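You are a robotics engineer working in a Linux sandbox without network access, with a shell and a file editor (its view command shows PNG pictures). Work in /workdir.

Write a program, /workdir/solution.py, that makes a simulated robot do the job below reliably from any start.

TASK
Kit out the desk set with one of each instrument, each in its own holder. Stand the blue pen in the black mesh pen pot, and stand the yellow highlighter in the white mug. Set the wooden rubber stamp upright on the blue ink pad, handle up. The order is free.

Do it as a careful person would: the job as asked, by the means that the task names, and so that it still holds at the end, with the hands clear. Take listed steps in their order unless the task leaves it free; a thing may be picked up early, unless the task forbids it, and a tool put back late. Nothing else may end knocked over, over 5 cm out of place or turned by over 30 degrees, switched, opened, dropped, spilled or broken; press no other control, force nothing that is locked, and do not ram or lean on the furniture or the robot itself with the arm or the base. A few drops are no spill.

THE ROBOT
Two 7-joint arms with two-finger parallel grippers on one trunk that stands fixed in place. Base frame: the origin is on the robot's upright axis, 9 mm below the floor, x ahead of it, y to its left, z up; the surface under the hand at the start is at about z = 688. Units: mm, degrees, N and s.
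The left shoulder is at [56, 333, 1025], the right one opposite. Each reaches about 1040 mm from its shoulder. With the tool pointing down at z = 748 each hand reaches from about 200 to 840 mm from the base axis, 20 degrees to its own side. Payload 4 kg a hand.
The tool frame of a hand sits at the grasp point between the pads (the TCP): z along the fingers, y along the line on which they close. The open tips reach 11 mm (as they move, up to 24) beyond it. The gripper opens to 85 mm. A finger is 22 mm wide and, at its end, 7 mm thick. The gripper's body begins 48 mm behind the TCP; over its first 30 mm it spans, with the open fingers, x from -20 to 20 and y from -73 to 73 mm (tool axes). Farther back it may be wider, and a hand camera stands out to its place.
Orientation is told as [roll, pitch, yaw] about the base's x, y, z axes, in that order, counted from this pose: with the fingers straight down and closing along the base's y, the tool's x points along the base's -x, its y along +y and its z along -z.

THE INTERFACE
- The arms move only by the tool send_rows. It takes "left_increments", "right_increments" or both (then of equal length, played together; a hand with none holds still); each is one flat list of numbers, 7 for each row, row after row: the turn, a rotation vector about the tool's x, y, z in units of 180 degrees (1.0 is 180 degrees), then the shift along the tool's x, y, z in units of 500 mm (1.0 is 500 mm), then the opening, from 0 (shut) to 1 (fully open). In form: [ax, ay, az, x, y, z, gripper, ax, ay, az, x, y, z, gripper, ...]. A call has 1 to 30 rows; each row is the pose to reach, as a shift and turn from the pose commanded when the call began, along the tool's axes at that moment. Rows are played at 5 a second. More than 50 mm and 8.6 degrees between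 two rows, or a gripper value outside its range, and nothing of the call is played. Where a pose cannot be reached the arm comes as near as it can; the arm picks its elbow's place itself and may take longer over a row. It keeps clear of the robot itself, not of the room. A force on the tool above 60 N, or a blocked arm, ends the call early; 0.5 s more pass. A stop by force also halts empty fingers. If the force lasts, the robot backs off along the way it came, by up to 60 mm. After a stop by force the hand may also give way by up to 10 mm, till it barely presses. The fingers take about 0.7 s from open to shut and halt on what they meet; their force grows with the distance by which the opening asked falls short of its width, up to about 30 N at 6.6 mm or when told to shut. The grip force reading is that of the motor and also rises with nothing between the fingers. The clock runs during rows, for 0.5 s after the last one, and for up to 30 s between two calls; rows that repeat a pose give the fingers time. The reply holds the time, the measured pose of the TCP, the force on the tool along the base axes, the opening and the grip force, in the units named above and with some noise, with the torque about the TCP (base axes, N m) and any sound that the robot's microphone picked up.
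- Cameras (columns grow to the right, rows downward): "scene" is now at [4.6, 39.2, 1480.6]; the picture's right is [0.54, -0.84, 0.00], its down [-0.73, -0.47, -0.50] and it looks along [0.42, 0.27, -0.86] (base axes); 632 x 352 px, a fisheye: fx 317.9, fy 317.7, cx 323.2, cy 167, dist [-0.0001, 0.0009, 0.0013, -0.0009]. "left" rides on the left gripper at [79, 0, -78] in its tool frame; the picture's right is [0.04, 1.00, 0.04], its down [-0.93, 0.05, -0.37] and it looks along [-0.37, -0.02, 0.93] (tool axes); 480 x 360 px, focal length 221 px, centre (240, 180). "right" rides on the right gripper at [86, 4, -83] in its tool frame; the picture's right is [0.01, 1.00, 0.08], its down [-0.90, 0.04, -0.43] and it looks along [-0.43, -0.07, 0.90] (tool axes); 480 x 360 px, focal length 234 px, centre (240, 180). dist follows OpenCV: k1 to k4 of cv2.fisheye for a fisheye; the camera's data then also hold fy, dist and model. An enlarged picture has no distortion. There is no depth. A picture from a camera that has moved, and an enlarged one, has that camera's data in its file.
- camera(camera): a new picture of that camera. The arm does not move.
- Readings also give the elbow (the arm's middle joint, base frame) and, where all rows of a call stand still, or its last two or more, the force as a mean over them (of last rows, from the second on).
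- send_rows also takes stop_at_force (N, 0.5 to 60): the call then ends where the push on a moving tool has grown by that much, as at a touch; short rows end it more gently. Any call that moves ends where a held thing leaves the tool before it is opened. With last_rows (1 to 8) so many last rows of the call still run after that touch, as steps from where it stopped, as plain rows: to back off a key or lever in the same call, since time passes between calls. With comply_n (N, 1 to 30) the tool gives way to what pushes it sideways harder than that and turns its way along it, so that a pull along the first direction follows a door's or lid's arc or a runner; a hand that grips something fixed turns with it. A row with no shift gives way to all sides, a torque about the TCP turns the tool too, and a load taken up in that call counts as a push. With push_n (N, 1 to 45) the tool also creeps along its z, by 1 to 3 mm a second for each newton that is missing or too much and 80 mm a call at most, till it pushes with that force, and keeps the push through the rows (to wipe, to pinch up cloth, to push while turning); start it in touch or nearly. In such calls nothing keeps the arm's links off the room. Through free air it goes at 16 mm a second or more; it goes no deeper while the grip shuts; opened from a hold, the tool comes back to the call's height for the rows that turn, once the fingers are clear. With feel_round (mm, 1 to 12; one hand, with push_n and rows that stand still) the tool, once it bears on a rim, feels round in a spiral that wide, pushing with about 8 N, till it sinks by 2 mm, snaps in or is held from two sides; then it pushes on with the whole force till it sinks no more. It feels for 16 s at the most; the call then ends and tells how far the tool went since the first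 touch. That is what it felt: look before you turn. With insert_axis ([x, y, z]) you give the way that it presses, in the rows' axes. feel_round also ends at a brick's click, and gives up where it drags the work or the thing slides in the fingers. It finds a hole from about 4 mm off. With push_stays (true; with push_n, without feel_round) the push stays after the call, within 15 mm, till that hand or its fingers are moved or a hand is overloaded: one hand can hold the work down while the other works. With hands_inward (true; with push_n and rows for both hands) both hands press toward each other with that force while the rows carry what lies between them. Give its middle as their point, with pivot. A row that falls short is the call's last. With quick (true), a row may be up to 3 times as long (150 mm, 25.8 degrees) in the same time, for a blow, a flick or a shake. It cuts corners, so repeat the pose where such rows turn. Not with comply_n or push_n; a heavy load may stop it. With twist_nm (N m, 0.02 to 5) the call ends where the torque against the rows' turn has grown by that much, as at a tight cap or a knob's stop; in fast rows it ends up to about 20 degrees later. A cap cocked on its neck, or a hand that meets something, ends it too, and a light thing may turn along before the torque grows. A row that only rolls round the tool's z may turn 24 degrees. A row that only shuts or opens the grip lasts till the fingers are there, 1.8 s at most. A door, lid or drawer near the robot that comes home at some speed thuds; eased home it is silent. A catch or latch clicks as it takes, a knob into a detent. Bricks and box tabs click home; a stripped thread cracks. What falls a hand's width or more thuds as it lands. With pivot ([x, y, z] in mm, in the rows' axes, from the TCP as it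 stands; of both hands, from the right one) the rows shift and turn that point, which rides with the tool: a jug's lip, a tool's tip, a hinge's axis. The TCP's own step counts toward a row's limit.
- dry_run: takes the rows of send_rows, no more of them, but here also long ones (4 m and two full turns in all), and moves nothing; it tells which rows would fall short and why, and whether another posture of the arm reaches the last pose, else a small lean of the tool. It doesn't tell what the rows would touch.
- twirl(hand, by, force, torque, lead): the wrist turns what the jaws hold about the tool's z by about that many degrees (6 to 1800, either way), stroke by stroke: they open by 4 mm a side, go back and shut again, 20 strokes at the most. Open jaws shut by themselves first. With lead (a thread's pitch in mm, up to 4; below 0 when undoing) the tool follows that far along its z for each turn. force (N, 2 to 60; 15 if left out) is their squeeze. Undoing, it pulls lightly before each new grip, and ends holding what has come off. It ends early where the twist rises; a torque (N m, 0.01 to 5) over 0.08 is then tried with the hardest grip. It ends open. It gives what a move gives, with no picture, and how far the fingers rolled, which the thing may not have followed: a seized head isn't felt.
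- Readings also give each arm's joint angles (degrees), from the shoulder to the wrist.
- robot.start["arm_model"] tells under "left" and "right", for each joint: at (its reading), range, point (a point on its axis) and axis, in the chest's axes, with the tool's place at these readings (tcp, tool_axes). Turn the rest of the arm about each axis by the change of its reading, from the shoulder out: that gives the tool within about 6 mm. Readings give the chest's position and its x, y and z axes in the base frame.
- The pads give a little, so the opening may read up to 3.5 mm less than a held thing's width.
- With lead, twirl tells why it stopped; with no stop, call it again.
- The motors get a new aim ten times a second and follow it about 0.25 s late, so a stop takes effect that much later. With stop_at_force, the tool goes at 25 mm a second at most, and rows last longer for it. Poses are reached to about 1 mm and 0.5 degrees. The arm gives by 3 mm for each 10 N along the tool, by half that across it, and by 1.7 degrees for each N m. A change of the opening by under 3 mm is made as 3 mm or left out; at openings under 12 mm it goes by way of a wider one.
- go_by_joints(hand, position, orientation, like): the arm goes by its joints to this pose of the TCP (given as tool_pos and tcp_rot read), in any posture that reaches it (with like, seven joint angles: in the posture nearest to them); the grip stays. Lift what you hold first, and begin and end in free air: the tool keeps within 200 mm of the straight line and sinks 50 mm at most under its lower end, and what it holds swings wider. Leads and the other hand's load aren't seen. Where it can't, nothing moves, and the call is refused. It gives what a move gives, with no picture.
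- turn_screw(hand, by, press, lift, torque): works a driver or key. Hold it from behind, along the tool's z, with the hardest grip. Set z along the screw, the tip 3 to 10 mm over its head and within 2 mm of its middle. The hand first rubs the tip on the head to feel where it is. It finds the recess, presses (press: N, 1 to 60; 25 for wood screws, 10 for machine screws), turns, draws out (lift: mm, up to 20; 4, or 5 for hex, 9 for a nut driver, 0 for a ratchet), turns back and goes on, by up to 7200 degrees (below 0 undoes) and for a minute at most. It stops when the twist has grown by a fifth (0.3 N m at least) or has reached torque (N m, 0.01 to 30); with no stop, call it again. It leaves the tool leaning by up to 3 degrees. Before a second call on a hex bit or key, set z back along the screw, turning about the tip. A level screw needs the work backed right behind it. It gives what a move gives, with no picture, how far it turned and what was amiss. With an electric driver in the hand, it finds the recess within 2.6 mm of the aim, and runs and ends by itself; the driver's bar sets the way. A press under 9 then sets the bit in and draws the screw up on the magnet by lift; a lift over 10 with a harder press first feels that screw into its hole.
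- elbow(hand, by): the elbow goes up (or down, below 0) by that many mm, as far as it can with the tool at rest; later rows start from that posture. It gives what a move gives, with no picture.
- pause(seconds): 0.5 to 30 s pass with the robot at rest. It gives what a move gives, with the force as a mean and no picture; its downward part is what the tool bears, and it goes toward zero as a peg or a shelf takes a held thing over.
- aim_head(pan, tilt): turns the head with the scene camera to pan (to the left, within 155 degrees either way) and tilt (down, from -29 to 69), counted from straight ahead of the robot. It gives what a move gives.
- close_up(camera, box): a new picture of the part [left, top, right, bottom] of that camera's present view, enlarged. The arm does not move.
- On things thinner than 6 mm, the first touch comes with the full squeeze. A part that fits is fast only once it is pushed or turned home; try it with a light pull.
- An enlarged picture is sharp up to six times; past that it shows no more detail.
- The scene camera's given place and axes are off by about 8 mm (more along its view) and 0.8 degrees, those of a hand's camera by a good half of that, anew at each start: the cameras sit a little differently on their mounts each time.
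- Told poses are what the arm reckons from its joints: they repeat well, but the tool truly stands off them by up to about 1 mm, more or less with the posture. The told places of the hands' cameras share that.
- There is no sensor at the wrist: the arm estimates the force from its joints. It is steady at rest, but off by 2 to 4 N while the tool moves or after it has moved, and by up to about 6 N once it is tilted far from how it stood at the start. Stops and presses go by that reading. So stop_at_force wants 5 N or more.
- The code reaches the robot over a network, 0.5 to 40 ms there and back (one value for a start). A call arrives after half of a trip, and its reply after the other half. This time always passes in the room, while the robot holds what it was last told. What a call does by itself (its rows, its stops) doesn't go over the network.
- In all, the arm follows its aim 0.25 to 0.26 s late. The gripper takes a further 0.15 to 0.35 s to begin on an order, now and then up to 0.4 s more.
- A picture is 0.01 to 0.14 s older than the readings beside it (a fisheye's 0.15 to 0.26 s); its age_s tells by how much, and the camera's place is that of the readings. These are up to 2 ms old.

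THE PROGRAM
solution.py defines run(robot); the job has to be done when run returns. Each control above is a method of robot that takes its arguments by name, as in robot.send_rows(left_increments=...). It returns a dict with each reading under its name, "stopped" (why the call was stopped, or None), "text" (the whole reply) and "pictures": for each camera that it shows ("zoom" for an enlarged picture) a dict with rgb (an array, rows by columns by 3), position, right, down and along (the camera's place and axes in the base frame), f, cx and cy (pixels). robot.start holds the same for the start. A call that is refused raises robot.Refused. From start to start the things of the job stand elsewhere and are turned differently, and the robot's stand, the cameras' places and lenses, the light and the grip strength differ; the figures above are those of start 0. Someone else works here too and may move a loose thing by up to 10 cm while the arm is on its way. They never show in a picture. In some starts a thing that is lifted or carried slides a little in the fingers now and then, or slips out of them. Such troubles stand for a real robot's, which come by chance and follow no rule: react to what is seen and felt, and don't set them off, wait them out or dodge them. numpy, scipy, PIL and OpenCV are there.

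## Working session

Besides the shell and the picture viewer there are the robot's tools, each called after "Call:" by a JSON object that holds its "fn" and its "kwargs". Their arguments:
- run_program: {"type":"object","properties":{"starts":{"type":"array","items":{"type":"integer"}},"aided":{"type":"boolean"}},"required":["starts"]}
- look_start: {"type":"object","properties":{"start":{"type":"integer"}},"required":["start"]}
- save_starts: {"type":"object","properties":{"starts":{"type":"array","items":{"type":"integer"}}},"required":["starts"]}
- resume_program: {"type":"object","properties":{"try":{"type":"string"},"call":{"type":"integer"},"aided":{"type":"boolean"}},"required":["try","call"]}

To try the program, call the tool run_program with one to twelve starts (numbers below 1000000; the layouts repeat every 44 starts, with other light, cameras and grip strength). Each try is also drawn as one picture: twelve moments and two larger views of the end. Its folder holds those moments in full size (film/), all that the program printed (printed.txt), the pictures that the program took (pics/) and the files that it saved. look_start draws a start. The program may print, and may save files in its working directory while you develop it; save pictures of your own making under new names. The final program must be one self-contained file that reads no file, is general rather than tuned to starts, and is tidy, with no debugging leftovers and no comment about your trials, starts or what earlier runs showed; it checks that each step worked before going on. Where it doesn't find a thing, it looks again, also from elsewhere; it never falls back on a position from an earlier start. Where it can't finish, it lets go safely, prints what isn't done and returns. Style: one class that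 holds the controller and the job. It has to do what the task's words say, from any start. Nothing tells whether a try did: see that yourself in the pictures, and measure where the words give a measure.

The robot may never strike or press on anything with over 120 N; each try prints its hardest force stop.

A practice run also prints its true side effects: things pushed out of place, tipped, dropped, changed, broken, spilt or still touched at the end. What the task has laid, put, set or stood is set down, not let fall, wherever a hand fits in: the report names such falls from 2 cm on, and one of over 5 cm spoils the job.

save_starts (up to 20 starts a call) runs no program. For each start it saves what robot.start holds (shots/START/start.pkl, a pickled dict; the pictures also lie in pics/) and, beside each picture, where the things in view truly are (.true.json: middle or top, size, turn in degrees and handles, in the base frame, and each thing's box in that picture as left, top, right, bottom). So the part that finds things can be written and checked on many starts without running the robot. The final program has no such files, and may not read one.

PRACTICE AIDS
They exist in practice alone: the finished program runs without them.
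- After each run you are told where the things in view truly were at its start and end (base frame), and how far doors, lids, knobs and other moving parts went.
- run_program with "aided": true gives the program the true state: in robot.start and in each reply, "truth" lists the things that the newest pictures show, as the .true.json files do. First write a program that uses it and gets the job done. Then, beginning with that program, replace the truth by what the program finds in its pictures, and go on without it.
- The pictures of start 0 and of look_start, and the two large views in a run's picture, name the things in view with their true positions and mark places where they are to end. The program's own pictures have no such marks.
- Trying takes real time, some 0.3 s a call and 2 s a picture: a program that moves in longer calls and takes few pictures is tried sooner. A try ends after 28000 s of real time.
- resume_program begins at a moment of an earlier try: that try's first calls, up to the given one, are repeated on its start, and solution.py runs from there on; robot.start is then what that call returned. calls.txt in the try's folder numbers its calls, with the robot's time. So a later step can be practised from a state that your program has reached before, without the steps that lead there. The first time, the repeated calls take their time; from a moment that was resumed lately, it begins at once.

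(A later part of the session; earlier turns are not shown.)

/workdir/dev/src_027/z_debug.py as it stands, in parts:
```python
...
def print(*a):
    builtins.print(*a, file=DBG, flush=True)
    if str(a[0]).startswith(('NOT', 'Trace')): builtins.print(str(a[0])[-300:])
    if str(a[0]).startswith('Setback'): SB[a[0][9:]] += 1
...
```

```bash
cd /workdir && sed -n 900,1390p solution.py
```

```text
            level = [*middle[:2], foot + CUP_SLENDERNESS * radius - RIM_LINE[name]]
            grid = level_grid(level, 0, reach + radius, reach + radius, step)
            ring = np.linalg.norm(level_grid([0, 0, 0], 0, radius + 4, radius + 4, step), axis=2)
            ring = np.exp(-0.5 * ((ring - radius + 1.2) / step) ** 2)
            lines, count = 0.0, 0.0
            for view in views:
                grey, seen = level_picture(view, grid)
                thin = np.tanh(sign * (blur(grey, 0.8) - blur(grey, 3)) / 0.1)
                shade = np.tanh(sign * (grey - np.median(view.grey[view.clear > 0.5])) / 0.3)
                lines, count = lines + seen * (thin + 0.5 * shade), count + seen
            score = cv2.filter2D(lines / np.maximum(count, 1), -1, ring / ring.sum())
            likely = self.on_top(grid, radius) if name == MUG else self.in_tray(grid, radius - 10)
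            for allowed in (likely, self.on_top(grid, 2 * radius)):
                cell = np.where(allowed, score, -9).argmax()
                guesses.append(np.r_[grid.reshape(-1, 3)[cell, :2], foot, radius])
        first = max(guesses, key=lambda guess: self.rim_evidence(name, views, *guess))

        def misfit(values):
            return (values[2] - foot) ** 2 / 3000 - self.rim_evidence(name, views, *values)

        fit = local_minimum(misfit, first, 1)
        x, y, seen_foot, radius = fit.x
        radius = float(np.clip(radius, min(radii), max(radii)))
        return Record(name=name, place=np.array([x, y, foot]), radius=radius, seen_foot=seen_foot,
                      rim=foot + CUP_SLENDERNESS * radius, match=-fit.fun)

    def find_handle(self, mug, views):
        """The direction in which the mug's handle, a pale arch, stands out."""
        arch = np.array([[1.2, 0, 2.02], [1.4, 0, 2.02], [1.6, 0, 1.95], [1.75, 0, 1.8]])
        frames = turn(UP, np.arange(0, 360, 4))
        points = mug.place + (arch * mug.radius) @ frames.transpose(0, 2, 1)
        score = line_evidence(views, points, frames[:, None, :, 1], 11, 1).mean(axis=1)
        return frames[score.argmax(), :, 0]

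    def note_cup(self, cup):
        self.things[cup.name] = cup
        self.obstacles[cup.name] = [prism(cup.place + circle(cup.radius), cup.rim, wall=5)]
        if cup.name == MUG:
            arch = cup.place + np.outer([1, 1.8], cup.handle) * cup.radius
            self.obstacles["handle"] = [prism(arch, cup.rim - 10, 8)]

    def note_pad(self, pad):
        """Maps the pad with its lid, which lies open towards the middle of the tray."""
        lid = np.sign(pad.axes[:, 1] @ (self.things["tray"].place - pad.place))
        tin = on_thing(pad, corners((-0.54, 0.54), (-0.36 * lid, 1.08 * lid), [0]))
        self.things[PAD], self.obstacles[PAD] = pad, [prism(tin, pad.place[2] + 2)]

    def find_tray(self, views):
        """Fits the tray's rim: two sides, the closed end by the pad, and an end that is cut low."""
        pad = self.things[PAD]
        side, back = np.linspace(-0.47, 0.47, 30), np.linspace(-0.45, 0.45, 24) * TRAY_WIDTH
        stubs = np.outer([-1, 1], np.linspace(0.4, 0.48, 6)).ravel() * TRAY_WIDTH
        rim = np.vstack([corners(side, [-TRAY_WIDTH / 2, TRAY_WIDTH / 2], [TRAY_HEIGHT]),
                         corners([-0.5], back, [TRAY_HEIGHT]),
                         corners([0.5], stubs, [TRAY_HEIGHT])])
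        normals = np.where(np.abs(rim[:, :1]) == 0.5, [1, 0, 0], [0, 1, 0]) * np.sign(rim)

        def evidence(x, y, yaw, length):
            axes = turn(UP, yaw)
            points = [x, y, self.top.height] + (rim * length - normals) @ axes.T
            return line_evidence(views, points, normals @ axes.T, 2.5, 1).mean()

        step, reach, guesses = 2.5, np.array([26, 44]), []
        for length, flip, skew in product(range(280, 421, 6), (0, 180), range(-8, 9, 2)):
            yaw = heading(pad.axes[:, 0]) + flip + skew
            middle = pad.place + 0.18 * length * turn(UP, yaw)[:, 0]
            middle[2] = self.top.height + TRAY_HEIGHT * length
            grid = level_grid(middle, yaw, 285, 275, step)
            lines = np.zeros((2, *grid.shape[:2]), np.float32)
            for view in views:
                grey, seen = level_picture(view, grid)
                for k, shape in enumerate(((9, 1), (1, 9))):
                    streak = cv2.blur(grey, shape)
                    lines[k] += seen * np.tanh((streak - cv2.blur(streak, (5, 5))) / 0.05)
            corner, (rows, columns) = np.array(grid.shape[:2]) // 2 - reach, 2 * reach + 1
            cells = corner + np.round(rim[:, :2] * length / step).astype(int)
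            score = sum(lines[int(normal[1] != 0), x:x + rows, y:y + columns]
                        for (x, y), normal in zip(cells, normals))
            place = grid[tuple(corner + np.unravel_index(score.argmax(), score.shape))]
            guesses.append((score.max(), *place[:2], yaw, length))
        fits = [local_minimum(lambda values: -evidence(*values), guess[1:], steps)
                for guess in sorted(guesses)[-8:] for steps in ([2, 2, 1, 4], [-3, -3, -1, -4])]
        best = min(fits, key=lambda fit: fit.fun)
        x, y, yaw, length = best.x
        self.things["tray"] = tray = Record(place=np.array([x, y, self.top.height]), size=length,
                                            axes=turn(UP, yaw), match=-best.fun)
        edge, high = TRAY_WIDTH / 2 - 0.004, self.top.height + TRAY_HEIGHT * length
        walls = [corners([-0.496], (-edge, edge), [0])]
        for sign in (-1, 1):
            walls += [corners((-0.496, 0.496), [sign * edge], [0]),
                      corners([0.496], (sign * edge, sign * 0.7 * edge), [0])]
        self.obstacles["tray"] = [prism(on_thing(tray, wall), high, 1.5) for wall in walls]
        lip = on_thing(tray, corners([0.496], (-edge, edge), [0]))
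        self.obstacles["tray"].append(prism(lip, self.top.height + 0.06 * length, 1.5))

    def find_clutter(self, scans):
        """Maps what else stands on the top: the blue file, the sponge, and anything tall."""
        views, height = sum(scans, []), self.top.height
        grid = level_grid([600, 0, height], 0, 450, 1150, 4)
        blue, count = 0.0, 0.0
        for view in views:
            pixels = project(view, grid)
            seen = sample(view.clear, pixels) > 0.99
            blue = blue + seen * sample(colour_mask(view, BLUE, 1.6), pixels)
            count = count + seen
        covered = ((count > 0) & (blue > 0.7 * count) & self.on_top(grid)).astype(np.uint8)
        covered = cv2.morphologyEx(covered, cv2.MORPH_OPEN, disc(3))
        self.obstacles[FILE] = [prism(grid[tuple(line.astype(int).T[::-1])], height + 355, 3)
                                for line in outlines(covered, 110)]
        self.obstacles[SPONGE] = []
        for spot in triangulate(SPONGE, views, height + 10, height + 50, 6)[:1]:
            view, line = min(spot.sightings, key=lambda s: np.linalg.norm(s[0].place - spot.place))
            outline = onto_level(view, line, spot.place[2])
            self.obstacles[SPONGE] = [prism(outline, spot.place[2] + 6, 2)]
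        self.obstacles[TALL] = self.tall_things(scans)

    def tall_things(self, scans):
        """Obstacles round whatever stereo vision shows to stand well above the top, unmapped."""
        height, points = self.top.height, np.zeros((0, 3))
        levels = height + np.r_[-700, -450, -300, -200, -130, -80, -40, np.arange(-12, 370, 6)]
        for scan in scans:
            for before, view, after in zip(scan, scan[1:], scan[2:]):
                found = stereo_points(view, (before, after), levels)
                behind = onto_level(view, project(view, found), height)
                points = np.vstack([points, found[self.from_front(behind) > 15]])
        points = points[self.on_top(points, 15) & (points[:, 2] > height + 125)]
        for block in self.obstacles[FILE]:
            points = points[prism_distance(block, points) > 25]
        cells = tuple(np.clip(points[:, :2] / 4 + 300, 0, 599).astype(int).T)
        taken = np.zeros((600, 600), np.uint8)
        taken[cells] = 1
        group = cv2.connectedComponents(cv2.dilate(taken, disc(2)))[1][cells]
        clusters = [points[group == label] for label in np.flatnonzero(np.bincount(group) > 60)]
        return [prism(cluster, cluster[:, 2].max() + 20, 12) for cluster in clusters
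                if cluster[:, 2].min() < height + 260]

    def without_lookalikes(self, name, view):
        """The view with the other things of about an instrument's colour blanked out."""
        parts = []
        for other in set(LOOKALIKES[name]) & set(self.obstacles):
            if other in CLUTTER:
                parts += [np.array([[*corner, z] for corner in block.outline
                                    for z in np.linspace(self.top.height, block.top, 5)])
                          for block in self.obstacles[other]]
            else:
                parts += [on_thing(self.things[other], part) for part in coloured_parts(other)]
        kept = distance_from(covered_by(view, parts)) > 0.012 * view.f
        return changed(view, clear=view.clear * kept, chroma=view.chroma * kept)

    def unobstructed(self, thing, views):
        """The views in which nothing mapped hides much of a thing, its own holder apart."""
        points = thing_balls(thing)[:, :3]
        skip = (thing.name, HOLDER.get(thing.name), "cabinet", "trunk")

        def in_sight(view):
            lines = points[:, None] + unit(view.place - points)[:, None] * np.c_[12:400:3]
            return np.mean((self.clearance(lines, 0, skip) > 0) & shows(view, points))

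        return [view for view in views if in_sight(view) > 0.6]

    def measure(self, name, spot):
        """The pose and size of a thing at a spot, whichever way it stands or lies."""
        views = sorted((view for view, _ in spot.sightings),
                       key=lambda view: unit(spot.place - view.place)[2])[:4]
        known = self.things.get(name)
        stretch = 0.0 if known else 0.1
        if name in ROD:
            start, end = ROD[name].coloured
            size = known.size if known else (spot.length - 3) / (end - start)
            axes = turn(UP, spot.yaw)
            rod = Record(name=name, place=spot.place - axes[:, 0] * size * (start + end) / 2,
                         axes=axes, size=size, cup=None)
            rod = fit_outline(rod, views, (9, 9, 9), (0, 20, 20), stretch, axes, spot.place, 14)
            rod.axes = rod_axes(rod.axes[:, 0])
            thing = max(rod, turned_round(rod), key=lambda way: mark_evidence(way, views))
            resting = self.top.height + grip_width(thing) / 2
        else:
            size = known.size if known else 78.0
            ways = (np.eye(3), turn([1, 0, 0], 90), turn([0, 1, 0], 108))
            guesses = [Record(name=name, place=spot.place - 0.42 * size * axes[:, 2], axes=axes,
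                              size=size, cup=None)
                       for way, span in zip(ways, (180, 360, 360))
                       for axes in turn(UP, np.arange(0, span, 15)) @ way]
            thing = max((fit_outline(guess, views, (9, 9, 9), (8, 8, 20), stretch)
                         for guess in likeliest(guesses, views, 25)[:3]), key=lambda fit: fit.match)
            resting = self.top.height
        if thing.axes[2, 2] < 0.993:
            return thing
        thing.axes = turn(UP, heading(thing.axes[:, 0]))
        if abs(thing.place[2] - resting) < 8:
            thing.place[2] = resting
        return fit_outline(thing, views, (5, 5, 0), (0, 0, 10), stretch)

    def find_loose(self, name, views):
        """The instrument as it lies about on the cabinet in these views, or None."""
        def plausible(spot):
            slender = spot.length / spot.width
            inside = any(prism_distance(block, spot.place) < 0
                         for kind in CLUTTER for block in self.obstacles[kind])
            return (slender < 3 if name == STAMP else slender > 3.5) and not inside

        height = self.top.height
        views = [changed(self.without_lookalikes(name, view), clear=view.clear) for view in views]
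        spots = triangulate(name, views, height - 10, height + 150, 9 if name == STAMP else 6)
        spots = [spot for spot in spots if self.on_top(spot.place, -20) and plausible(spot)]
        fits = [self.measure(name, spot) for spot in spots[:3]]
        fits = [fit for fit in fits if fit.match > GOOD_MATCH]
        return max(fits, key=lambda fit: fit.match, default=None)

    def find_at_cup(self, rod, cup, views):
        """The rod as it stands in the cup, or leans on it from outside, in these views; or None."""
        views = [over_rim(view, cup) for view in views]
        floor = cup.place + CUP_FLOOR[cup.name] * UP
        depth, guesses = cup.rim - floor[2], []
        stances = [(0, 0), *product([0.78], (0, 11, 19, 27, 34)), (1.15, 0), (1.15, -18)]
        for (offset, lean), yaw, end in product(stances, range(0, 360, 20), (1, -1)):
            upward = turn(UP, yaw) @ turn([0, 1, 0], lean)[:, 2]
            at_rim = floor + turn(UP, yaw) @ [offset * cup.radius, 0, depth]
            place = at_rim + upward * (rod.size / 2 - depth / upward[2])
            guesses.append(changed(rod, place=place, axes=rod_axes(end * upward)))
        fits = [fit_outline(guess, views, (5, 9, 9), (0, 10, 10), frame=guess.axes)
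                for guess in likeliest(guesses, views, 1.3 * cup.radius)[:3]]
        for fit in sorted(fits, key=lambda fit: -fit.match):
            fit = min(fit, turned_round(fit), key=lambda way: abs(underside(way) - floor[2]))
            low, high = sorted(along_rod(fit, [-0.5, 0.5]) - floor, key=lambda end: end[2])
            if fit.match > 0.8 * GOOD_MATCH and low[2] < depth / 2 and high[2] > depth - 8:
                halfway = low + (high - low) * (depth / 2 - low[2]) / (high - low)[2]
                seated = np.hypot(*halfway[:2]) < cup.radius - 4
                return changed(fit, axes=rod_axes(fit.axes[:, 0]), cup=cup, seated=seated)
        return None

    def find_on_pad(self, stamp, pad, views):
        """The stamp as it stands upright on the pad in these views, or None."""
        guesses = [changed(stamp, place=pad.place, axes=turn(UP, yaw) @ pad.axes)
                   for yaw in range(0, 180, 15)]
        fit = fit_outline(likeliest(guesses, views, 20)[0], views, (9, 9, 4), (5, 5, 15))
        rubber = on_thing(fit, corners((-0.37, 0.37), (-0.18, 0.18), [0]))
        within = np.abs((rubber - pad.place) @ pad.axes) < [0.5 * pad.size, 0.32 * pad.size, 10]
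        return changed(fit, seated=True) if within.all() and fit.match > GOOD_MATCH else None

    def note(self, thing):
        self.things[thing.name] = thing
        self.obstacles[thing.name] = thing_prisms(thing)
        self.astray.discard(thing.name)

    def find_at_holder(self, name, holder, views):
        """The instrument as it stands at a holder in these views, or None."""
        place = self.things[holder].place
        views = [view for view in views if shows(view, place + 70 * UP)[0]]
        views = sorted(views, key=lambda view: -pixels_per_mm(view, place))[:4]
        if name not in self.things or len(views) < 2:
            return None
        if name in ROD:
            self.follow_holder(holder, views)
        find = self.find_at_cup if name in ROD else self.find_on_pad
        views = [self.without_lookalikes(name, view) for view in views]
        return find(self.things[name], self.things[holder], views)

    def seen_at_holder(self, name, views):
        """Whether the views show the instrument at its own holder.

        If it is properly seated it counts as done, unless it fell there: then it is set down anew.
        """
        found = self.find_at_holder(name, HOLDER[name], views)
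        if found:
            self.note(found)
            if found.seated and name not in self.fallen:
                self.done.add(name)
        return found is not None

    def follow_holder(self, name, views):
        """Finds a holder again, in case that it has been moved; returns whether it was seen."""
        holder = self.things[name]
        if name != PAD:
            for reach in (8, 120):
                cup = self.find_cup(name, views, holder.place, reach, [holder.radius])
                if cup.match > max(0.4 * holder.match, CLEAR_RIM):
                    if np.linalg.norm(cup.place - holder.place) > 4:
                        self.note_cup(changed(holder, place=cup.place))
                    return True
            return False
        for reach in (0, 100):
            shifts = level_grid([0, 0, 0], 0, reach, reach, 20).reshape(-1, 3)
            guesses = [holder] + [changed(holder, place=holder.place + shift) for shift in shifts]
            guess = likeliest(guesses, views, reach + 10)[0]
            pad = fit_outline(guess, views, (9, 9, 0), (0, 0, 10))
            if pad.match > 0.8 * GOOD_MATCH:
                self.note_pad(pad)
                return True
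        return False

    # ------------------------------------------------------------ moving

    def clearance(self, centres, radii, skip=()):
        """The least distance of each set of balls from the obstacles that are not in skip."""
        return np.min([(prism_distance(block, centres) - radii).min(axis=-1)
                       for name, blocks in self.obstacles.items() if name not in skip
                       for block in blocks], axis=0)

    def arm_clearance(self, hand, joints, tool_balls):
        """The least distance of each posture from the mapped obstacles and from the other arm."""
        centres, radii = arm_balls(self.arms[hand], joints, tool_balls)
        others, sizes = self.body(OTHER[hand])
        apart = (cdist(centres.reshape(-1, 3), others) - sizes).min(axis=1)
        apart = (apart.reshape(len(centres), -1) - radii).min(axis=1)
        return np.minimum(self.clearance(centres, radii), apart - 15)

    def hand_clearance(self, hand, places, axes, opening, skip):
        """The hand's least distance from obstacles at each pose; only its tips may meet the top."""
        balls = hand_balls(self.arms[hand], opening)
        centres = places[:, None] + balls[:, :3] @ axes.transpose(0, 2, 1)
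        height = (centres[..., 2] - balls[:, 3] - self.top.height)[:, balls[:, 2] < -15]
        room = self.clearance(centres, balls[:, 3], ("cabinet", *skip))
        return np.minimum(room, height.min(axis=1))

    def rate(self, hand, places, axes, near, opening=FULLY_OPEN, rise=0.0, skip=()):
        """Rates coming straight down by rise onto each pose, starting from the joints near.

        Returns the costs, infinite where it can't be done, and the joints at the top of the way.
        """
        arm = self.arms[hand]
        room = np.min([self.hand_clearance(hand, places + lift * UP, axes, opening, skip)
                       for lift in {0, 0.2 * rise, 0.5 * rise, rise}], axis=0)
        costs, postures = np.full(len(places), np.inf), np.zeros((len(places), 7))
        index = np.flatnonzero(room > LEAST_ROOM)
        if not len(index):
            return costs, postures
        places, axes = places[index], axes[index]
        near = np.broadcast_to(near, postures.shape)[index]
        wrist = np.array([[0, 0, -190, 42], [0, 0, -250, 48]])
        for swivel, flip in product((0, 22, -22), (1, -1)):
            guess = elbow_up_guess(arm, places, axes, swivel, flip)
            low, reached = refine_joints(arm, guess, places, axes)
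            low = wrap(low)
            high, risen = refine_joints(arm, low, places + rise * UP, axes)
            both = np.array([low, high])
            play = np.minimum(joint_room(arm, both) - 4, both[..., 3] - 15).min(axis=0)
            space = np.min([self.arm_clearance(hand, joints, wrist) - 12 for joints in both], 0)
            bend = np.maximum((flip * both[..., 5]).min(axis=0), 1)
            cost = 100 / room[index] + 30 / play + 60 / space + 40 / bend
            cost += np.abs(high - near).sum(axis=1) / 100 + abs(swivel) / 20
            better = reached & risen & (play > 0) & (space > 0) & (cost < costs[index])
            costs[index[better]], postures[index[better]] = cost[better], high[better]
        return costs, postures

    def exposure(self, hand, path):
        """How badly a slip on a path would end: worse from high up, by the edge, over the tray."""
        tcp, tool, _, _ = forward(self.arms[hand], path)
        load = tcp + tool @ middle_of(self.held[hand])
        harm = (load[:, 2] - self.top.height + 3 * np.maximum(130 - self.from_front(load), 0)
                + 80 * self.in_tray(load, -20))
        steps = np.linalg.norm(np.gradient(np.hstack([load, 2 * path]), axis=0), axis=1)
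        return harm @ steps / 300

    def rate_way(self, hand, ends, line, balls):
        """A way between two postures with the TCP's stops at the points of line, and its costs."""
        arm = self.arms[hand]
        stops, reached = refine_joints(arm, np.linspace(*ends, len(line)), line)
        sound = reached & (joint_room(arm, stops) > 3) & (np.abs(stops[:, 5]) > 10)
        stops = np.vstack([ends[0], stops[sound], ends[1]])
        legs = np.abs(np.diff(stops, axis=0)).max(axis=1)
        path = np.vstack([np.linspace(stops[k], stops[k + 1], 2 + int(leg / 4))
                          for k, leg in enumerate(legs)])
        room = self.arm_clearance(hand, path, balls)
        wanted = np.min(room[[0, -1]] - 3 + np.abs(path[:, None] - ends).max(axis=2) / 2, axis=1)
        risk = 20000 * max((1 / np.maximum(room, 1) - 1 / np.clip(wanted, 1, 40)).max(), 0)
        if room.min() < min(8, room[0] - 2, room[-1] - 2):
            risk = np.inf
        effort = legs.sum() + 5 * np.maximum(legs - 50, 0).sum()
        if self.held[hand]:
            effort += self.exposure(hand, path)
        return Record(line=line, stops=stops[1:][legs > 0.3], risk=risk, cost=risk + effort)

    def route(self, hand, goal):
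        """Postures that lead to the goal: straight if there is room, else higher and further in.

        With a load, a random search then shifts the stops to keep it low and over the cabinet.
        """
        arm, ends, held = self.arms[hand], np.array([self.joints(hand), goal]), self.held[hand]
        balls = hand_balls(arm, self.gap(hand))
        balls = np.vstack([balls, thing_balls(held)]) if held else balls
        here, there = forward(arm, ends)[0]
        legs = max(np.ptp(ends, axis=0).max() / 45, np.linalg.norm(there - here) / 200)
        ways = []
        for pull, lift in sorted(product((0, 0.4, 0.9), (0, 50, 100, 160, 230, 310, 400)),
                                 key=lambda detour: 400 * detour[0] + detour[1]):
            line = np.linspace(here, there, int(max(legs, 3 * pull)) + 2)
            line[:, 2] = np.maximum(line[:, 2], line[:, 2].min() + lift)
            line[1:-1, :2] += pull * ([380, 150 * SIDE[hand]] - line[1:-1, :2])
            ways.append(self.rate_way(hand, ends, line, balls))
            if ways[-1].risk == 0:
                break
        best = cheapest(ways, "there is no clear way for the arm")
        for k in range(70 * len(best.line) if held else 0):
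            line = best.line.copy()
            line[k % len(line)] += self.random.normal([0, 0, -25], 30)
            best = cheapest([best, self.rate_way(hand, ends, line, balls)])
        return best.stops

    def take_posture(self, hand, joints, halvings=2):
        """Moves an arm by its joints; a move that the robot refuses is tried in two halves."""
        (tcp,), (tool,), _, _ = forward(self.arms[hand], joints)
        angles = Rotation.from_matrix(tool @ FINGERS_DOWN).as_euler("xyz", degrees=True)
        try:
            self.readings = self.robot.go_by_joints(
                hand=hand, position=tcp.tolist(), orientation=angles.tolist(), like=joints.tolist())
        except self.robot.Refused:
            if not halvings:
                raise
            for stop in ((self.joints(hand) + joints) / 2, joints):
                self.take_posture(hand, stop, halvings - 1)
        self.check_grip(hand)
        if self.readings["stopped"]:
            raise RuntimeError(self.readings["stopped"])

    def travel(self, hand, goal):
        for joints in self.route(hand, goal):
            self.take_posture(hand, joints)

    def go_to(self, hand, place, axes):
        """Travels to a pose, if it is in reach; returns whether it was."""
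        costs, postures = self.rate(hand, np.array([place], float), axes[None], np.zeros(7))
        if np.isfinite(costs[0]):
            self.travel(hand, postures[0])
        return np.isfinite(costs[0])

    def glide(self, hand, place, axes=None, step=15.0, **options):
        """Moves the tool straight, by step mm a row; returns why it was stopped, if it was."""
        tcp, tool = self.pose(hand)
        shift = tool.T @ (place - tcp)
        axes = tool if axes is None else axes
        twist = Rotation.from_matrix(tool.T @ axes).as_rotvec(degrees=True)
        count = min(int(max(np.linalg.norm(shift) / step, np.linalg.norm(twist) / 4)) + 1, 29)
        shares = np.minimum(np.arange(1, count + 2) / count, 1)
        rows = np.outer(shares, np.r_[twist / 180, shift / 500, 0])
        rows[:, 6] = self.opening[hand] / FULLY_OPEN
        options[f"{hand}_increments"] = rows.ravel().tolist()
        self.readings = self.robot.send_rows(**options)
        self.check_grip(hand)
        return self.readings["stopped"]

    def rise(self, hand, by):
        self.glide(hand, self.pose(hand)[0] + by * UP, step=10)

    def descend(self, hand, place, beyond):
        """Lowers the tool until it touches, or is beyond place; returns its height above place.

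        A touch well above place counts only when it is felt twice.
        """
        earlier = np.inf
        for _ in range(8):
            far = self.pose(hand)[0][2] - place[2] > 25
            goal = place + (14 if far else -beyond) * UP
            touched = self.glide(hand, goal, step=4 if far else 1.3, stop_at_force=TOUCH_FORCE)
            height = self.pose(hand)[0][2] - place[2]
            if height < 4 or (touched and height > earlier - 2):
                break
            if touched:
                earlier = height
                self.rise(hand, 4)
        return height

    def set_fingers(self, hand, opening):
        self.opening[hand] = float(opening)
        row = [0.0] * 6 + [self.opening[hand] / FULLY_OPEN]
        self.readings = self.robot.send_rows(**{f"{hand}_increments": row * 4})

    def check_grip(self, hand):
        held = self.held[hand]
        if held and self.gap(hand) < 0.35 * grip_width(held):
            self.things[held.name] = carried(held, *self.pose(hand))
            self.held[hand] = None
            self.fallen.add(held.name)
            raise RuntimeError(f"the {held.name} has slipped from the fingers")

    def withdraw(self, hand):
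        """Takes a hand high up to its own side, from where its camera watches the holders."""
        side, middle = SIDE[hand], self.things[PAD].place + [-30, 80, 60]
        tools = [slanted(-side * yaw, slant)
                 for yaw, slant in product((0, 20, 40, 60), (25, 35, 45, 55))]
        ways = product(corners((300, 380, 460), [500 * side], [SURVEY_HEIGHT + 30]), tools)
        places, axes = map(np.array, zip(*ways))
        costs, postures = self.rate(hand, places, axes, np.zeros(7))
        sights = unit(middle - places - axes @ self.arms[hand].camera)
        costs -= 30 * np.sum(sights * (axes @ CLEAR_SIGHT), axis=1)
        if np.isinf(costs.min()):
            raise RuntimeError("there is no place for the hand to rest")
        self.travel(hand, postures[costs.argmin()])
        if self.held[hand] is None and self.opening[hand] < FULLY_OPEN:
            self.set_fingers(hand, FULLY_OPEN)
```

```bash
cd /workdir && sed -n 1390,1700p solution.py
```

```text
    # ------------------------------------------------------------ looking round

    def vantages(self, point):
        """Takes the hands in turn to where they look down on a point, and yields them there."""
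        axes = np.array([slanted(*way) for way in product(range(-120, 121, 20), (12, 27, 42))])
        directions, taken = axes @ CLEAR_SIGHT, []
        for hand in sorted(SIDE, key=lambda hand: -SIDE[hand] * point[1]):
            places = point - axes @ (self.arms[hand].camera + 380 * CLEAR_SIGHT)
            for _ in range(2):
                costs, postures = self.rate(hand, places, axes, self.joints(hand))
                costs += 20 * directions[:, 2]
                for direction in taken:
                    costs[directions @ direction > 0.97] = np.inf
                if np.isinf(costs.min()):
                    break
                taken.append(directions[costs.argmin()])
                self.travel(hand, postures[costs.argmin()])
                yield hand
            self.withdraw(hand)

    def sweep(self, hand):
        """Takes a hand along its half of the cabinet; returns its plain and its enlarged views."""
        top, plain, enlarged = self.top, [], []
        ahead = turn(UP, top.yaw)[:, 0]
        for k, y in enumerate(SIDE[hand] * np.arange(150, 791, 80)):
            depth = ((top.front + top.back) / 2 - y * ahead[1]) / ahead[0]
            middle, x = np.array([depth, y, top.height]), np.clip(depth - 150, 330, 500)
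            slant = 17 + np.degrees(np.arctan2(depth - x - 50, SURVEY_HEIGHT + 100 - top.height))
            if not self.go_to(hand, [x + 25 * (-1) ** k, y, SURVEY_HEIGHT], slanted(0, slant)):
                continue
            plain.append(self.snap(hand))
            for offset in (-85, 85):
                enlarged += self.zoom(hand, middle + [offset, -80 * SIDE[hand], 0], 175)
        return plain, enlarged

    def first_sight_of_pad(self):
        """Raises the hands and looks, from several places if need be, until the ink pad is seen."""
        views = [self.snap(hand) for hand in SIDE]
        for hand in SIDE:
            x, y, _ = self.pose(hand)[0]
            self.glide(hand, np.array([min(x, 400), y, SURVEY_HEIGHT]), step=35)
        for y, slant in ((150, 25), (220, 42), (300, 12), (400, 28), (520, 28)):
            for hand in sorted(SIDE, key=lambda hand: SIDE[hand] * self.pose(hand)[0][1]):
                self.go_to(hand, [400, y * SIDE[hand], SURVEY_HEIGHT], slanted(0, slant))
            views += [self.snap(hand) for hand in SIDE]
            for spot in triangulate(PAD, views, 500, 1000, 12):
                return spot, views
        raise RuntimeError("the ink pad is nowhere to be seen")

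    def survey(self):
        """Calibrates the cameras and maps the cabinet top with all that is on it."""
        fingers = []
        for hand in SIDE:
            tcp, tool = self.pose(hand)
            for view in self.zoom(hand, tcp + 5 * tool[:, 2], 52):
                fingers.append(self.finger_edges(hand, view))
        spot, wide_views = self.first_sight_of_pad()
        pad_views, tray_views, tiles, scans = self.look(spot.place, 85), [], [], []

        def adjust():
            height = spot.place[2]
            spots = triangulate(PAD, pad_views, height - 60, height + 60, 12)
            self.calibrate(fingers, spots[0] if spots else spot)
            for view in wide_views + pad_views + tray_views + tiles:
                self.locate_view(view)
            self.find_top(wide_views)

        adjust()
        for hand in SIDE:
            plain, enlarged = self.sweep(hand)
            scans.append(plain)
            wide_views += plain
            tiles += enlarged
            self.withdraw(hand)
            pad_views += self.zoom(hand, self.things[PAD].place, 75)
        adjust()
        self.find_clutter(scans)
        for offset in ([-30, 70, 40], [-70, 150, 40], [-30, -70, 40]):
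            middle = self.things[PAD].place + offset
            for hand in self.vantages(middle):
                pad_views += self.zoom(hand, self.things[PAD].place, 70)
                tray_views += self.zoom(hand, middle, 200)
            adjust()
            if self.find_holders(tray_views):
                break
        else:
            raise RuntimeError("the mug or the pen pot is nowhere to be seen")
        for name in HOLDER:
            thing = self.find_loose(name, tiles + tray_views)
            if thing:
                self.note(thing)

    def find_holders(self, views):
        """Maps the tray with the pad and the cups; returns whether both cups were clearly seen."""
        pad = self.things[PAD]
        mug = self.find_cup(MUG, views, pad.place, 260)
        if mug.match > 2 * CLEAR_RIM:  # it tells the top's height better than the pad does
            self.top.height += 0.7 * (mug.seen_foot - mug.place[2])
            self.obstacles["cabinet"][0].top = self.top.height
            mug = self.find_cup(MUG, views, mug.place, 8)
        self.find_tray(views)
        tray = self.things["tray"]
        pot = self.find_cup(POT, views, tray.place, 0.5 * tray.size)
        self.note_pad(pad)
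        self.note_cup(changed(mug, handle=self.find_handle(mug, views)))
        self.note_cup(pot)
        return min(mug.match / 2, pot.match) > CLEAR_RIM

    def searches(self, name, glance):
        """Yields sets of views: of where an instrument was last, of the tray, and of the whole top.

        With glance, the first set is taken from where the hands are.
        """
        points = [np.array([*thing.place[:2], self.top.height + 20])
                  for thing in (self.things.get(name), self.things["tray"]) if thing]
        if glance:
            yield self.look(points[0], 200)
        for point in points:
            yield [view for hand in self.vantages(point) for view in self.zoom(hand, point, 180)]
        views = []
        for hand in SIDE:
            views += sum(self.sweep(hand), [])
            self.withdraw(hand)
        yield views

    def search(self, name, glance=False):
        """Looks for an instrument, wherever it may have got to."""
        self.obstacles.pop(name, None)
        for views in self.searches(name, glance):
            thing = self.find_loose(name, views)
            lying_rod = name in ROD and thing and abs(thing.axes[2, 0]) < 0.5
            if not lying_rod and self.seen_at_holder(name, views):
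                return
            if not lying_rod and name in ROD:
                thing = self.find_at_holder(name, MUG if name == PEN else POT, views) or thing
            if thing:
                self.note(thing)
                return
        self.missed[name] += 1
        raise RuntimeError(f"the {name} is nowhere to be seen")

    # ------------------------------------------------------------ planning

    def grips(self, thing):
        """Ways to hold a thing: its pose in the tool's frame, with the point between the pads."""
        width = grip_width(thing)

        def grip(point, tool, cost, pinch=None):
            if pinch is None:  # the fingers' lowest corner goes down to what the thing lies on
                corner = [-11 * np.clip(4 * tool[2, 0], -1, 1), 0, finger_reach(width)]
                above = width / 2 - 1 - (width / 2 + 9) * abs(tool[2, 1])
                pinch = corner + max(above, 3.5) * tool[2] * [1, 0, 1]
            held = seen_from_tool(thing, point - tool @ pinch, tool)
            return changed(held, pinch=pinch, cost=cost, cup=None,
                           low=point[2] < self.top.height + 45)

        if thing.name in ROD:
            ends = [grip(along_rod(thing, hold), thing.axes @ slanted(180 * end, slant),
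                         1.5 * end + abs(slant - 41) / 8)
                    for end, hold in enumerate(ROD[thing.name].holds)
                    for slant in (48, 41, 34, 27, 20)]
            return ends + [grip(along_rod(thing, hold), thing.axes @ slanted(*way), MAKESHIFT)
                           for hold in (-0.35, -0.1, 0.1, 0.3)
                           for way in product((0, 180), (0, 25))]
        knob = on_thing(thing, [0, 0, KNOB_HEIGHT])
        if thing.axes[2, 2] > 0.8:
            return [grip(knob, slanted(yaw, slant), abs(slant) / 12, np.array([0, 0, 3.0]))
                    for yaw, slant in product(range(0, 360, 15), (-20, 0, 18, 35, 50))]
        frames = [(turn(UP, heading(thing.axes[:, 2]) + skew) @ turn([1, 0, 0], roll),
                   abs(skew) / 3 + abs(roll))
                  for skew, roll in [*product((0, -22, 22, -44, 44), [0]), (0, -15), (0, 15)]]
        return [grip(knob, frame @ slanted(*way), cost)
                for frame, cost in frames for way in product((0, 180), (52, 44, 36, 20, 0))]

    def free_spots(self, thing):
        """The roomiest places on the cabinet top that both arms reach, not far from a thing."""
        top = self.top
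        middle = turn(UP, top.yaw) @ [(top.front + top.back) / 2, 0, top.height]
        half_depth = (top.back - top.front) / 2 - 110
        spots = level_grid(middle, top.yaw, half_depth, 480, 40).reshape(-1, 3)
        room = np.minimum(self.clearance(spots[:, None] + 5 * UP, 0, ["cabinet", thing.name]), 130)
        distance = cdist(spots[:, :2], [[480, 0], thing.place[:2]]).sum(axis=1)
        return list(spots[np.argsort(0.08 * distance - room * ~self.in_tray(spots))[:3]])

    def berths(self, held, spots):
        """Poses in which a held thing may be set down: at the spots, or else in its holder.

        A stamp that can't be stood up at a spot had best lie with its knob towards the robot.
        Returns their places, axes and costs, and from how far above they are approached.
        """
        yaws = turn(UP, np.arange(0, 360, 30 if spots else 15))
        if spots:
            attitudes = [np.eye(3)] if held.name in ROD else [np.eye(3), self.things[STAMP].axes]
            poses = []
            for k, attitude in enumerate(attitudes):
                lowest = underside(changed(held, place=np.zeros(3), axes=attitude))
                poses += [(spot - lowest * UP, axes, k * (60 + 15 * axes[0, 2]))
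                          for spot in spots for axes in yaws @ attitude]
            rise = HOVER
        elif held.name == STAMP:
            pad = self.things[PAD]
            poses = [(pad.place + 2 * UP, turn(UP, flip + skew) @ pad.axes, abs(skew) / 5)
                     for flip, skew in product((0, 180), (0, -12, 12))]
            rise = HOVER
        else:
            cup = self.things[HOLDER[held.name]]
            floor = cup.place + (CUP_FLOOR[cup.name] + 1) * UP
            ends = turn(UP, 0 if (held.place - held.pinch) @ held.axes[:, 0] > 0 else 180)
            depth = cup.rim - floor[2]
            leeway = cup.radius - CUP_WALL[cup.name] - grip_width(held) / 2
            poses = []
            for yaw, (lean, off_rim) in product(yaws, ((11, 3), (11, 11), (17, 3), (19, 11))):
                hanging = yaw @ turn([0, 1, 0], 90 - lean)
                foot = floor + (depth * np.tan(np.radians(lean)) - leeway + off_rim) * yaw[:, 0]
                poses.append((foot - hanging[:, 0] * held.size / 2, hanging @ ends,
                              lean + off_rim - 14))
            rise = depth + 36
        return (*map(np.array, zip(*poses)), rise)

    def rate_berths(self, hand, grips, near, spots):
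        """For each grip, from its joints in near: the best berth's cost, number and joints."""
        berths = [self.berths(grip, spots) for grip in grips]
        poses = [tool_poses(grip, *berth[:2]) for grip, berth in zip(grips, berths)]
        places, axes = map(np.concatenate, zip(*poses))
        _, _, extra, rise = berths[0]
        costs, postures = self.rate(hand, places, axes, np.repeat(near, len(extra), axis=0),
                                    grip_width(grips[0]) + 14, rise, [grips[0].name])
        costs = costs.reshape(len(grips), -1) + extra
        best = costs.argmin(axis=1)
        return costs.min(axis=1), best, postures[best + len(extra) * np.arange(len(grips))]

    def grip_poses(self, thing):
        grips = self.grips(thing)
        poses = [tool_poses(grip, thing.place, thing.axes) for grip in grips]
        return (grips, *map(np.array, zip(*poses)))

    def plan(self, thing):
        """The best hand and grip to get a thing into its holder, or else to a place with more room.

        Returns None if no grip is possible.
        """
        (grips, places, axes), plans = self.grip_poses(thing), []
        extra = np.array([grip.cost for grip in grips])
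        rise = thing.cup.rim - thing.cup.place[2] + 25 if thing.cup else HOVER
        for aside, slack, hand in product((False, True), (22, 11), SIDE):
            penalty = MAKESHIFT * aside + (22 - slack) / 2
            if any(plan.cost < penalty + 20 for plan in plans) and penalty:
                continue
            opening, spots = grip_width(thing) + slack, self.free_spots(thing) if aside else []
            costs, postures = self.rate(hand, places, axes, np.zeros(7), opening, rise,
                                        self.under(thing) + [thing.name])
            costs += [3 * self.tried[thing.name, hand, k] for k in range(len(grips))]
            index = np.flatnonzero(np.isfinite(costs) & (aside | (extra < MAKESHIFT)))
            index = index[np.argsort((costs + extra % MAKESHIFT)[index])[:40]]
            if len(index):
                total = costs[index] + extra[index] % MAKESHIFT + penalty
                chosen = [grips[k] for k in index]
                total += self.rate_berths(hand, chosen, postures[index], spots)[0]
                best = index[total.argmin()]
                plans.append(Record(cost=total.min(), hand=hand, number=best, grip=grips[best],
                                    opening=opening, joints=postures[best], rise=rise, spots=spots))
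        return cheapest(plans) if any(np.isfinite(plan.cost) for plan in plans) else None

    def under(self, thing):
        """The obstacles on which a thing rests: the ink pad, or none."""
        footprint = middle_of(thing) * [1, 1, 0]
        return [PAD] if prism_distance(self.obstacles[PAD][0], footprint) < 0 else []

    def openness(self, thing):
        """A score for how freely a thing lies: room for a grip and round about, and a spot near."""
        _, places, axes = self.grip_poses(thing)
        room = self.hand_clearance("left", places, axes, grip_width(thing) + 11, [thing.name])
        balls, skip = thing_balls(thing), ["cabinet", thing.name]
        around = np.minimum(self.clearance(balls[:, None, :3], balls[:, 3:], skip), 100)
        edge = min(self.from_front(balls[:, :3]).min() - 80, 0)
        way = np.linalg.norm(middle_of(thing) - self.free_spots(thing)[0])
        return min(room.max(), 15) + around.mean() / 5 + min(around.min(), 0) + edge / 2 - way / 8

    def finger_ways(self, thing, push):
        """For each hand and run-up: the best way to make a push with the shut fingers."""
        ways = list(product((0, 14, 26, 38, -20), (0, -25, 25), range(0, 360, 30)))
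        axes = np.array([turn(np.cross(UP, push.way), lean) @ turn(push.way, tilt)
                         @ slanted(heading(push.way) + yaw, 0) for lean, tilt, yaw in ways])
        tips = corners((-8, 8), (-3.5, 3.5), [finger_reach(0) - 3]) @ axes.transpose(0, 2, 1)
        toes = np.column_stack([tips[..., :2].mean(axis=1), tips[..., 2].min(axis=1) - 3.5])
        skip, options = self.under(thing), []
        for hand, run_up in product(SIDE, (19, 25, 33, 45, 60)):
            starts = [*push.point[:2], underside(thing)] - run_up * push.way - toes
            shift = (run_up - 14 + push.stroke) * push.way
            costs, postures = self.rate(hand, starts, axes, np.zeros(7), 0, HOVER, skip)
            costs += np.abs(ways)[:, :2] @ [1 / 3, 1 / 8]
            index = np.flatnonzero(np.isfinite(costs))
            for share in (0.35, 0.7, 1) if len(index) else ():
                costs[index] += self.rate(hand, starts[index] + share * shift, axes[index],
                                          postures[index], 0, HOVER, skip + [thing.name])[0] / 3
            best = costs.argmin()
            options.append(Record(cost=costs[best], hand=hand, joints=postures[best],
                                  start=starts[best], axes=axes[best], shift=shift))
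        return options

    def plan_nudge(self, thing):
        """A push with the shut fingers that gives the hands more room at a thing."""
        lying_stamp = thing.name == STAMP and thing.axes[2, 2] < 0.8
        spine, present, pushes = thing.axes[:, 2 if lying_stamp else 0], self.openness(thing), []
        contacts = [(0, -0.45), (180, 0.45), *product((90, -90), (0, -0.2, 0.2, -0.42, 0.42))]
        for (yaw, share), stroke in product(contacts, (30, 65)):
            way = turn(UP, heading(spine) + yaw)[:, 0]
            point = middle_of(thing) + share * thing.size * spine
            score = self.openness(pushed(thing, point, stroke * way)) - 10 * abs(share)
            if score > present:
```

```bash
cd /workdir && sed -n 1700,1920p solution.py
```

```text
            if score > present:
                pushes.append(Record(score=score, way=way, point=point, stroke=stroke))
        for push in sorted(pushes, key=lambda push: -push.score):
            options = self.finger_ways(thing, push)
            if any(np.isfinite(option.cost) for option in options):
                return cheapest(options)
        raise RuntimeError(f"no hand can get at the {thing.name}")

    # ------------------------------------------------------------ handling

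    def follow(self, hand, thing, tolerance):
        """The thing as the hand's camera now sees it; it must still be about where it was."""
        if thing.cup:  # the cup hides too much for one camera; the grip tells whether it is there
            return thing
        views = self.zoom(hand, middle_of(thing), 0.75 * thing.size)
        seen = fit_outline(thing, views, (8, 8, 0), (0, 0, 10))
        swing = np.abs(seen.axes - thing.axes).max() * thing.size / 2
        shift = np.linalg.norm(seen.place - thing.place)
        if seen.match < GOOD_MATCH or max(shift, swing) > tolerance:
            raise RuntimeError(f"the {thing.name} is no longer where it was")
        self.note(seen)
        return seen

    def nudge(self, thing):
        """Pushes a thing along the top, away from what keeps the hands from it."""
        push = self.plan_nudge(thing)
        hand = push.hand
        self.set_fingers(hand, 0)
        self.travel(hand, push.joints)
        self.glide(hand, push.start + 40 * UP, push.axes, step=5, stop_at_force=2 * TOUCH_FORCE)
        if self.descend(hand, push.start, 12) > 7:
            raise RuntimeError(f"something is in the fingers' way at the {thing.name}")
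        self.rise(hand, 2)
        self.glide(hand, self.pose(hand)[0] + push.shift, step=4, stop_at_force=2 * TOUCH_FORCE)
        self.rise(hand, HOVER)
        self.withdraw(hand)

    def pick_up(self, thing, plan):
        hand, grip = plan.hand, plan.grip
        self.tried[thing.name, hand, plan.number] += 1
        self.set_fingers(hand, plan.opening)
        self.travel(hand, plan.joints)
        for height, tolerance in ((45, 20), (20 if grip.low else 42, 10)):
            thing = self.follow(hand, thing, tolerance)
            place, axes = tool_poses(grip, thing.place, thing.axes)
            self.glide(hand, place + height * UP, axes, step=5, stop_at_force=2 * TOUCH_FORCE)
        self.follow(hand, thing, 6)
        if self.descend(hand, place, 12 if grip.low else 0) > 7:
            raise RuntimeError(f"something is in the fingers' way at the {thing.name}")
        if grip.low:
            self.rise(hand, 1.5)
        thing = self.follow(hand, thing, 7)
        held = seen_from_tool(thing, *self.pose(hand))
        self.set_fingers(hand, 0)
        if abs(self.gap(hand) + 1 - grip_width(thing)) > 4 + 0.1 * grip_width(thing):
            raise RuntimeError(f"the fingers did not close on the {thing.name}")
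        self.held[hand] = changed(grip, place=grip.place + (held.place - grip.place) * [1, 0, 1])
        del self.obstacles[thing.name]
        self.held[hand].glimpse = self.glimpse(hand)
        self.rise(hand, plan.rise)

    def glimpse(self, hand):
        """The held thing's colour as the hand's own camera sees it."""
        thing = carried(self.held[hand], *self.pose(hand))
        view = self.without_lookalikes(thing.name, self.snap(hand))
        return Record(mask=mask_near(view, thing, 20), clear=view.clear > 0.5,
                      scale=pixels_per_mm(view, middle_of(thing)))

    def inspect_hold(self, hand):
        """Measures how the thing sits in the fingers, if it has slid or is seen from the side."""
        held, (tcp, tool), glimpse = self.held[hand], self.pose(hand), self.glimpse(hand)
        thing, pinch = carried(held, tcp, tool), tcp + tool @ held.pinch
        views = self.unobstructed(thing, self.look(middle_of(thing), 0.85 * thing.size))
        views = [self.without_lookalikes(thing.name, view) for view in views]
        self.check_grip(hand)
        if not (looks_changed(held.glimpse, glimpse) or (thing.name in ROD and len(views) > 1)):
            return
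        swings = turn(tool[:, 1], sorted(range(-100, 101, 5), key=abs))
        lever = thing.place - pinch
        guesses = [changed(thing, place=pinch + swing @ lever, axes=swing @ thing.axes)
                   for swing in swings]
        fits = [fit_outline(guess, views, (6, 1, 6), (2, 10, 2), frame=tool, pivot=pinch, reach=15)
                for guess in (thing, likeliest(guesses, views, 25)[0])]
        seen = fits[int(fits[1].match > fits[0].match + 0.03)]
        if seen.match > GOOD_MATCH:
            self.held[hand] = changed(seen_from_tool(seen, tcp, tool), glimpse=glimpse)

    def line_up(self, hand, spots):
        """Brings the held thing over a berth and looks again; returns where the TCP is to end.

        Returns None if the thing has shifted, or the holder has been moved, too far to go on.
        """
        name, near = self.held[hand].name, [self.joints(hand)]
        (cost,), (number,), (joints,) = self.rate_berths(hand, [self.held[hand]], near, spots)
        if np.isinf(cost):
            raise RuntimeError(f"there is no way to set the {name} down as it is held")

        def goal():
            places, axes, _, rise = self.berths(self.held[hand], spots)
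            return (*tool_poses(self.held[hand], places[number], axes[number]), rise)

        planned, planned_axes, rise = goal()
        self.travel(hand, joints)
        for height in (rise - 18, rise - 24):
            self.inspect_hold(hand)
            if not spots:
                holder = self.things[HOLDER[name]]
                mouth = holder.place + (0 if name == STAMP else 2.2 * holder.radius) * UP
                if not self.follow_holder(holder.name, self.look(mouth, 150)):
                    raise RuntimeError(f"the {holder.name} is not to be seen")
            place, axes, _ = goal()
            if np.linalg.norm(place - planned) > 20 or np.abs(axes - planned_axes).max() > 0.12:
                return None
            self.glide(hand, place + height * UP, axes, step=5, stop_at_force=2 * TOUCH_FORCE)
        return place

    def set_down(self, hand, spots):
        """Sets the held thing down by touch, at one of the spots or else in its holder."""
        name = self.held[hand].name
        for _ in range(5):
            self.inspect_hold(hand)
            place = self.line_up(hand, spots)
            above = self.pose(hand)[0] + 25 * UP
            if place is not None and self.descend(hand, place, 10) < 15:
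                self.let_go(hand)
                return
            self.glide(hand, above)
        raise RuntimeError(f"the {name} does not go down into its place")

    def let_go(self, hand):
        held, self.held[hand] = self.held[hand], None
        self.things[held.name] = carried(held, *self.pose(hand))
        self.fallen.discard(held.name)
        self.set_fingers(hand, grip_width(held) + 14)
        self.rise(hand, HOVER)
        self.obstacles[held.name] = thing_prisms(self.things[held.name])

    def recover(self):
        """After a setback: sets down what is still held, and takes the hands out of the way."""
        self.readings = self.robot.pause(seconds=1.5)
        for hand in SIDE:
            if self.held[hand]:
                spots = self.free_spots(self.things[self.held[hand].name])
                self.attempt(self.set_down, hand, spots)
            if self.held[hand]:
                self.attempt(self.lower_and_let_go, hand)
            if self.pose(hand)[0][2] < self.top.height + 200:
                if self.opening[hand] < self.gap(hand):
                    self.set_fingers(hand, min(self.gap(hand) + 14, FULLY_OPEN))
                self.rise(hand, HOVER)
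            self.attempt(self.withdraw, hand)

    def lower_and_let_go(self, hand):
        """The last resort: lowers the thing by touch onto a free spot, just as it is held."""
        spot = self.free_spots(self.things[self.held[hand].name])[0]
        for place in (self.pose(hand)[0], spot):
            self.glide(hand, np.array([*place[:2], spot[2] + 260]), stop_at_force=2 * TOUCH_FORCE)
        self.descend(hand, np.array([*self.pose(hand)[0][:2], spot[2] + 25]), 0)
        self.let_go(hand)

    # ------------------------------------------------------------ the job

    def attempt(self, step, *arguments):
        """Runs a step; returns whether it went through."""
        try:
            step(*arguments)
        except (RuntimeError, self.robot.Refused) as setback:
            print(f"Setback: {setback}")
            return False
        return True

    def put_away(self, name, glance):
        """One go at getting an instrument into its holder."""
        if name in self.astray:
            self.search(name, glance)
        if name in self.done:
            return
        thing = self.things[name]
        try:
            plan = self.plan(thing)
            if plan is None:
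                self.nudge(thing)
                return
            self.pick_up(thing, plan)
            self.set_down(plan.hand, plan.spots)
        finally:
            self.astray.add(name)
        if not plan.spots:
            self.seen_at_holder(name, self.look(middle_of(self.things[name]), 110))
        self.withdraw(plan.hand)

    def review(self):
        """Looks whether all that has been put away is still in place."""
        for name in [name for name in HOLDER if name in self.done]:
            self.done.remove(name)
            if not self.seen_at_holder(name, self.look(middle_of(self.things[name]), 110)):
                self.astray.add(name)
                self.search(name)

    def pending(self, name):
        return name not in self.done and self.missed[name] < 4

    def run(self):
        if any(self.attempt(self.survey) for _ in range(2)):
            for _ in range(8):
                for name, glance in product(HOLDER, (True, True, False)):
                    if self.pending(name) and not self.attempt(self.put_away, name, glance):
                        self.attempt(self.recover)
                if not self.attempt(self.review):
                    self.attempt(self.recover)
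                if not any(map(self.pending, HOLDER)):
                    break
        for name, holder in HOLDER.items():
            print(f"{'Done' if name in self.done else 'NOT DONE'}: {name} to the {holder}")


def run(robot):
    DeskKitter(robot).run()
```

```bash
cd /workdir && python3 - <<'E'
import ast,re
src=open('solution.py').read(); t=ast.parse(src)
names=set()
for n in ast.walk(t):
    if isinstance(n,(ast.FunctionDef,ast.ClassDef)): names.add(n.name)
    if isinstance(n,(ast.Import,ast.ImportFrom)):
        for a in n.names: names.add(a.asname or a.name)
for n in t.body:
    if isinstance(n,ast.Assign):
        for x in ast.walk(n):
            if isinstance(x,ast.Name) and isinstance(x.ctx,ast.Store): names.add(x.id)
print([n for n in names if len(re.findall(r'\b'+n+r'\b',src))<2])
for f in ast.walk(t):
    if isinstance(f,ast.FunctionDef):
        st={x.id for x in ast.walk(f) if isinstance(x,ast.Name) and isinstance(x.ctx,ast.Store)}|{a.arg for a in f.args.args}
        ld={x.id for x in ast.walk(f) if isinstance(x,ast.Name) and isinstance(x.ctx,ast.Load)}
        u=st-ld-{'_','self'}
        if u: print(f.name,u)
E
cp solution.py dev/final_028.py; md5sum solution.py
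```

```text
['__init__']
ecbef24d556434ac1cf546f551b836e2  solution.py
```

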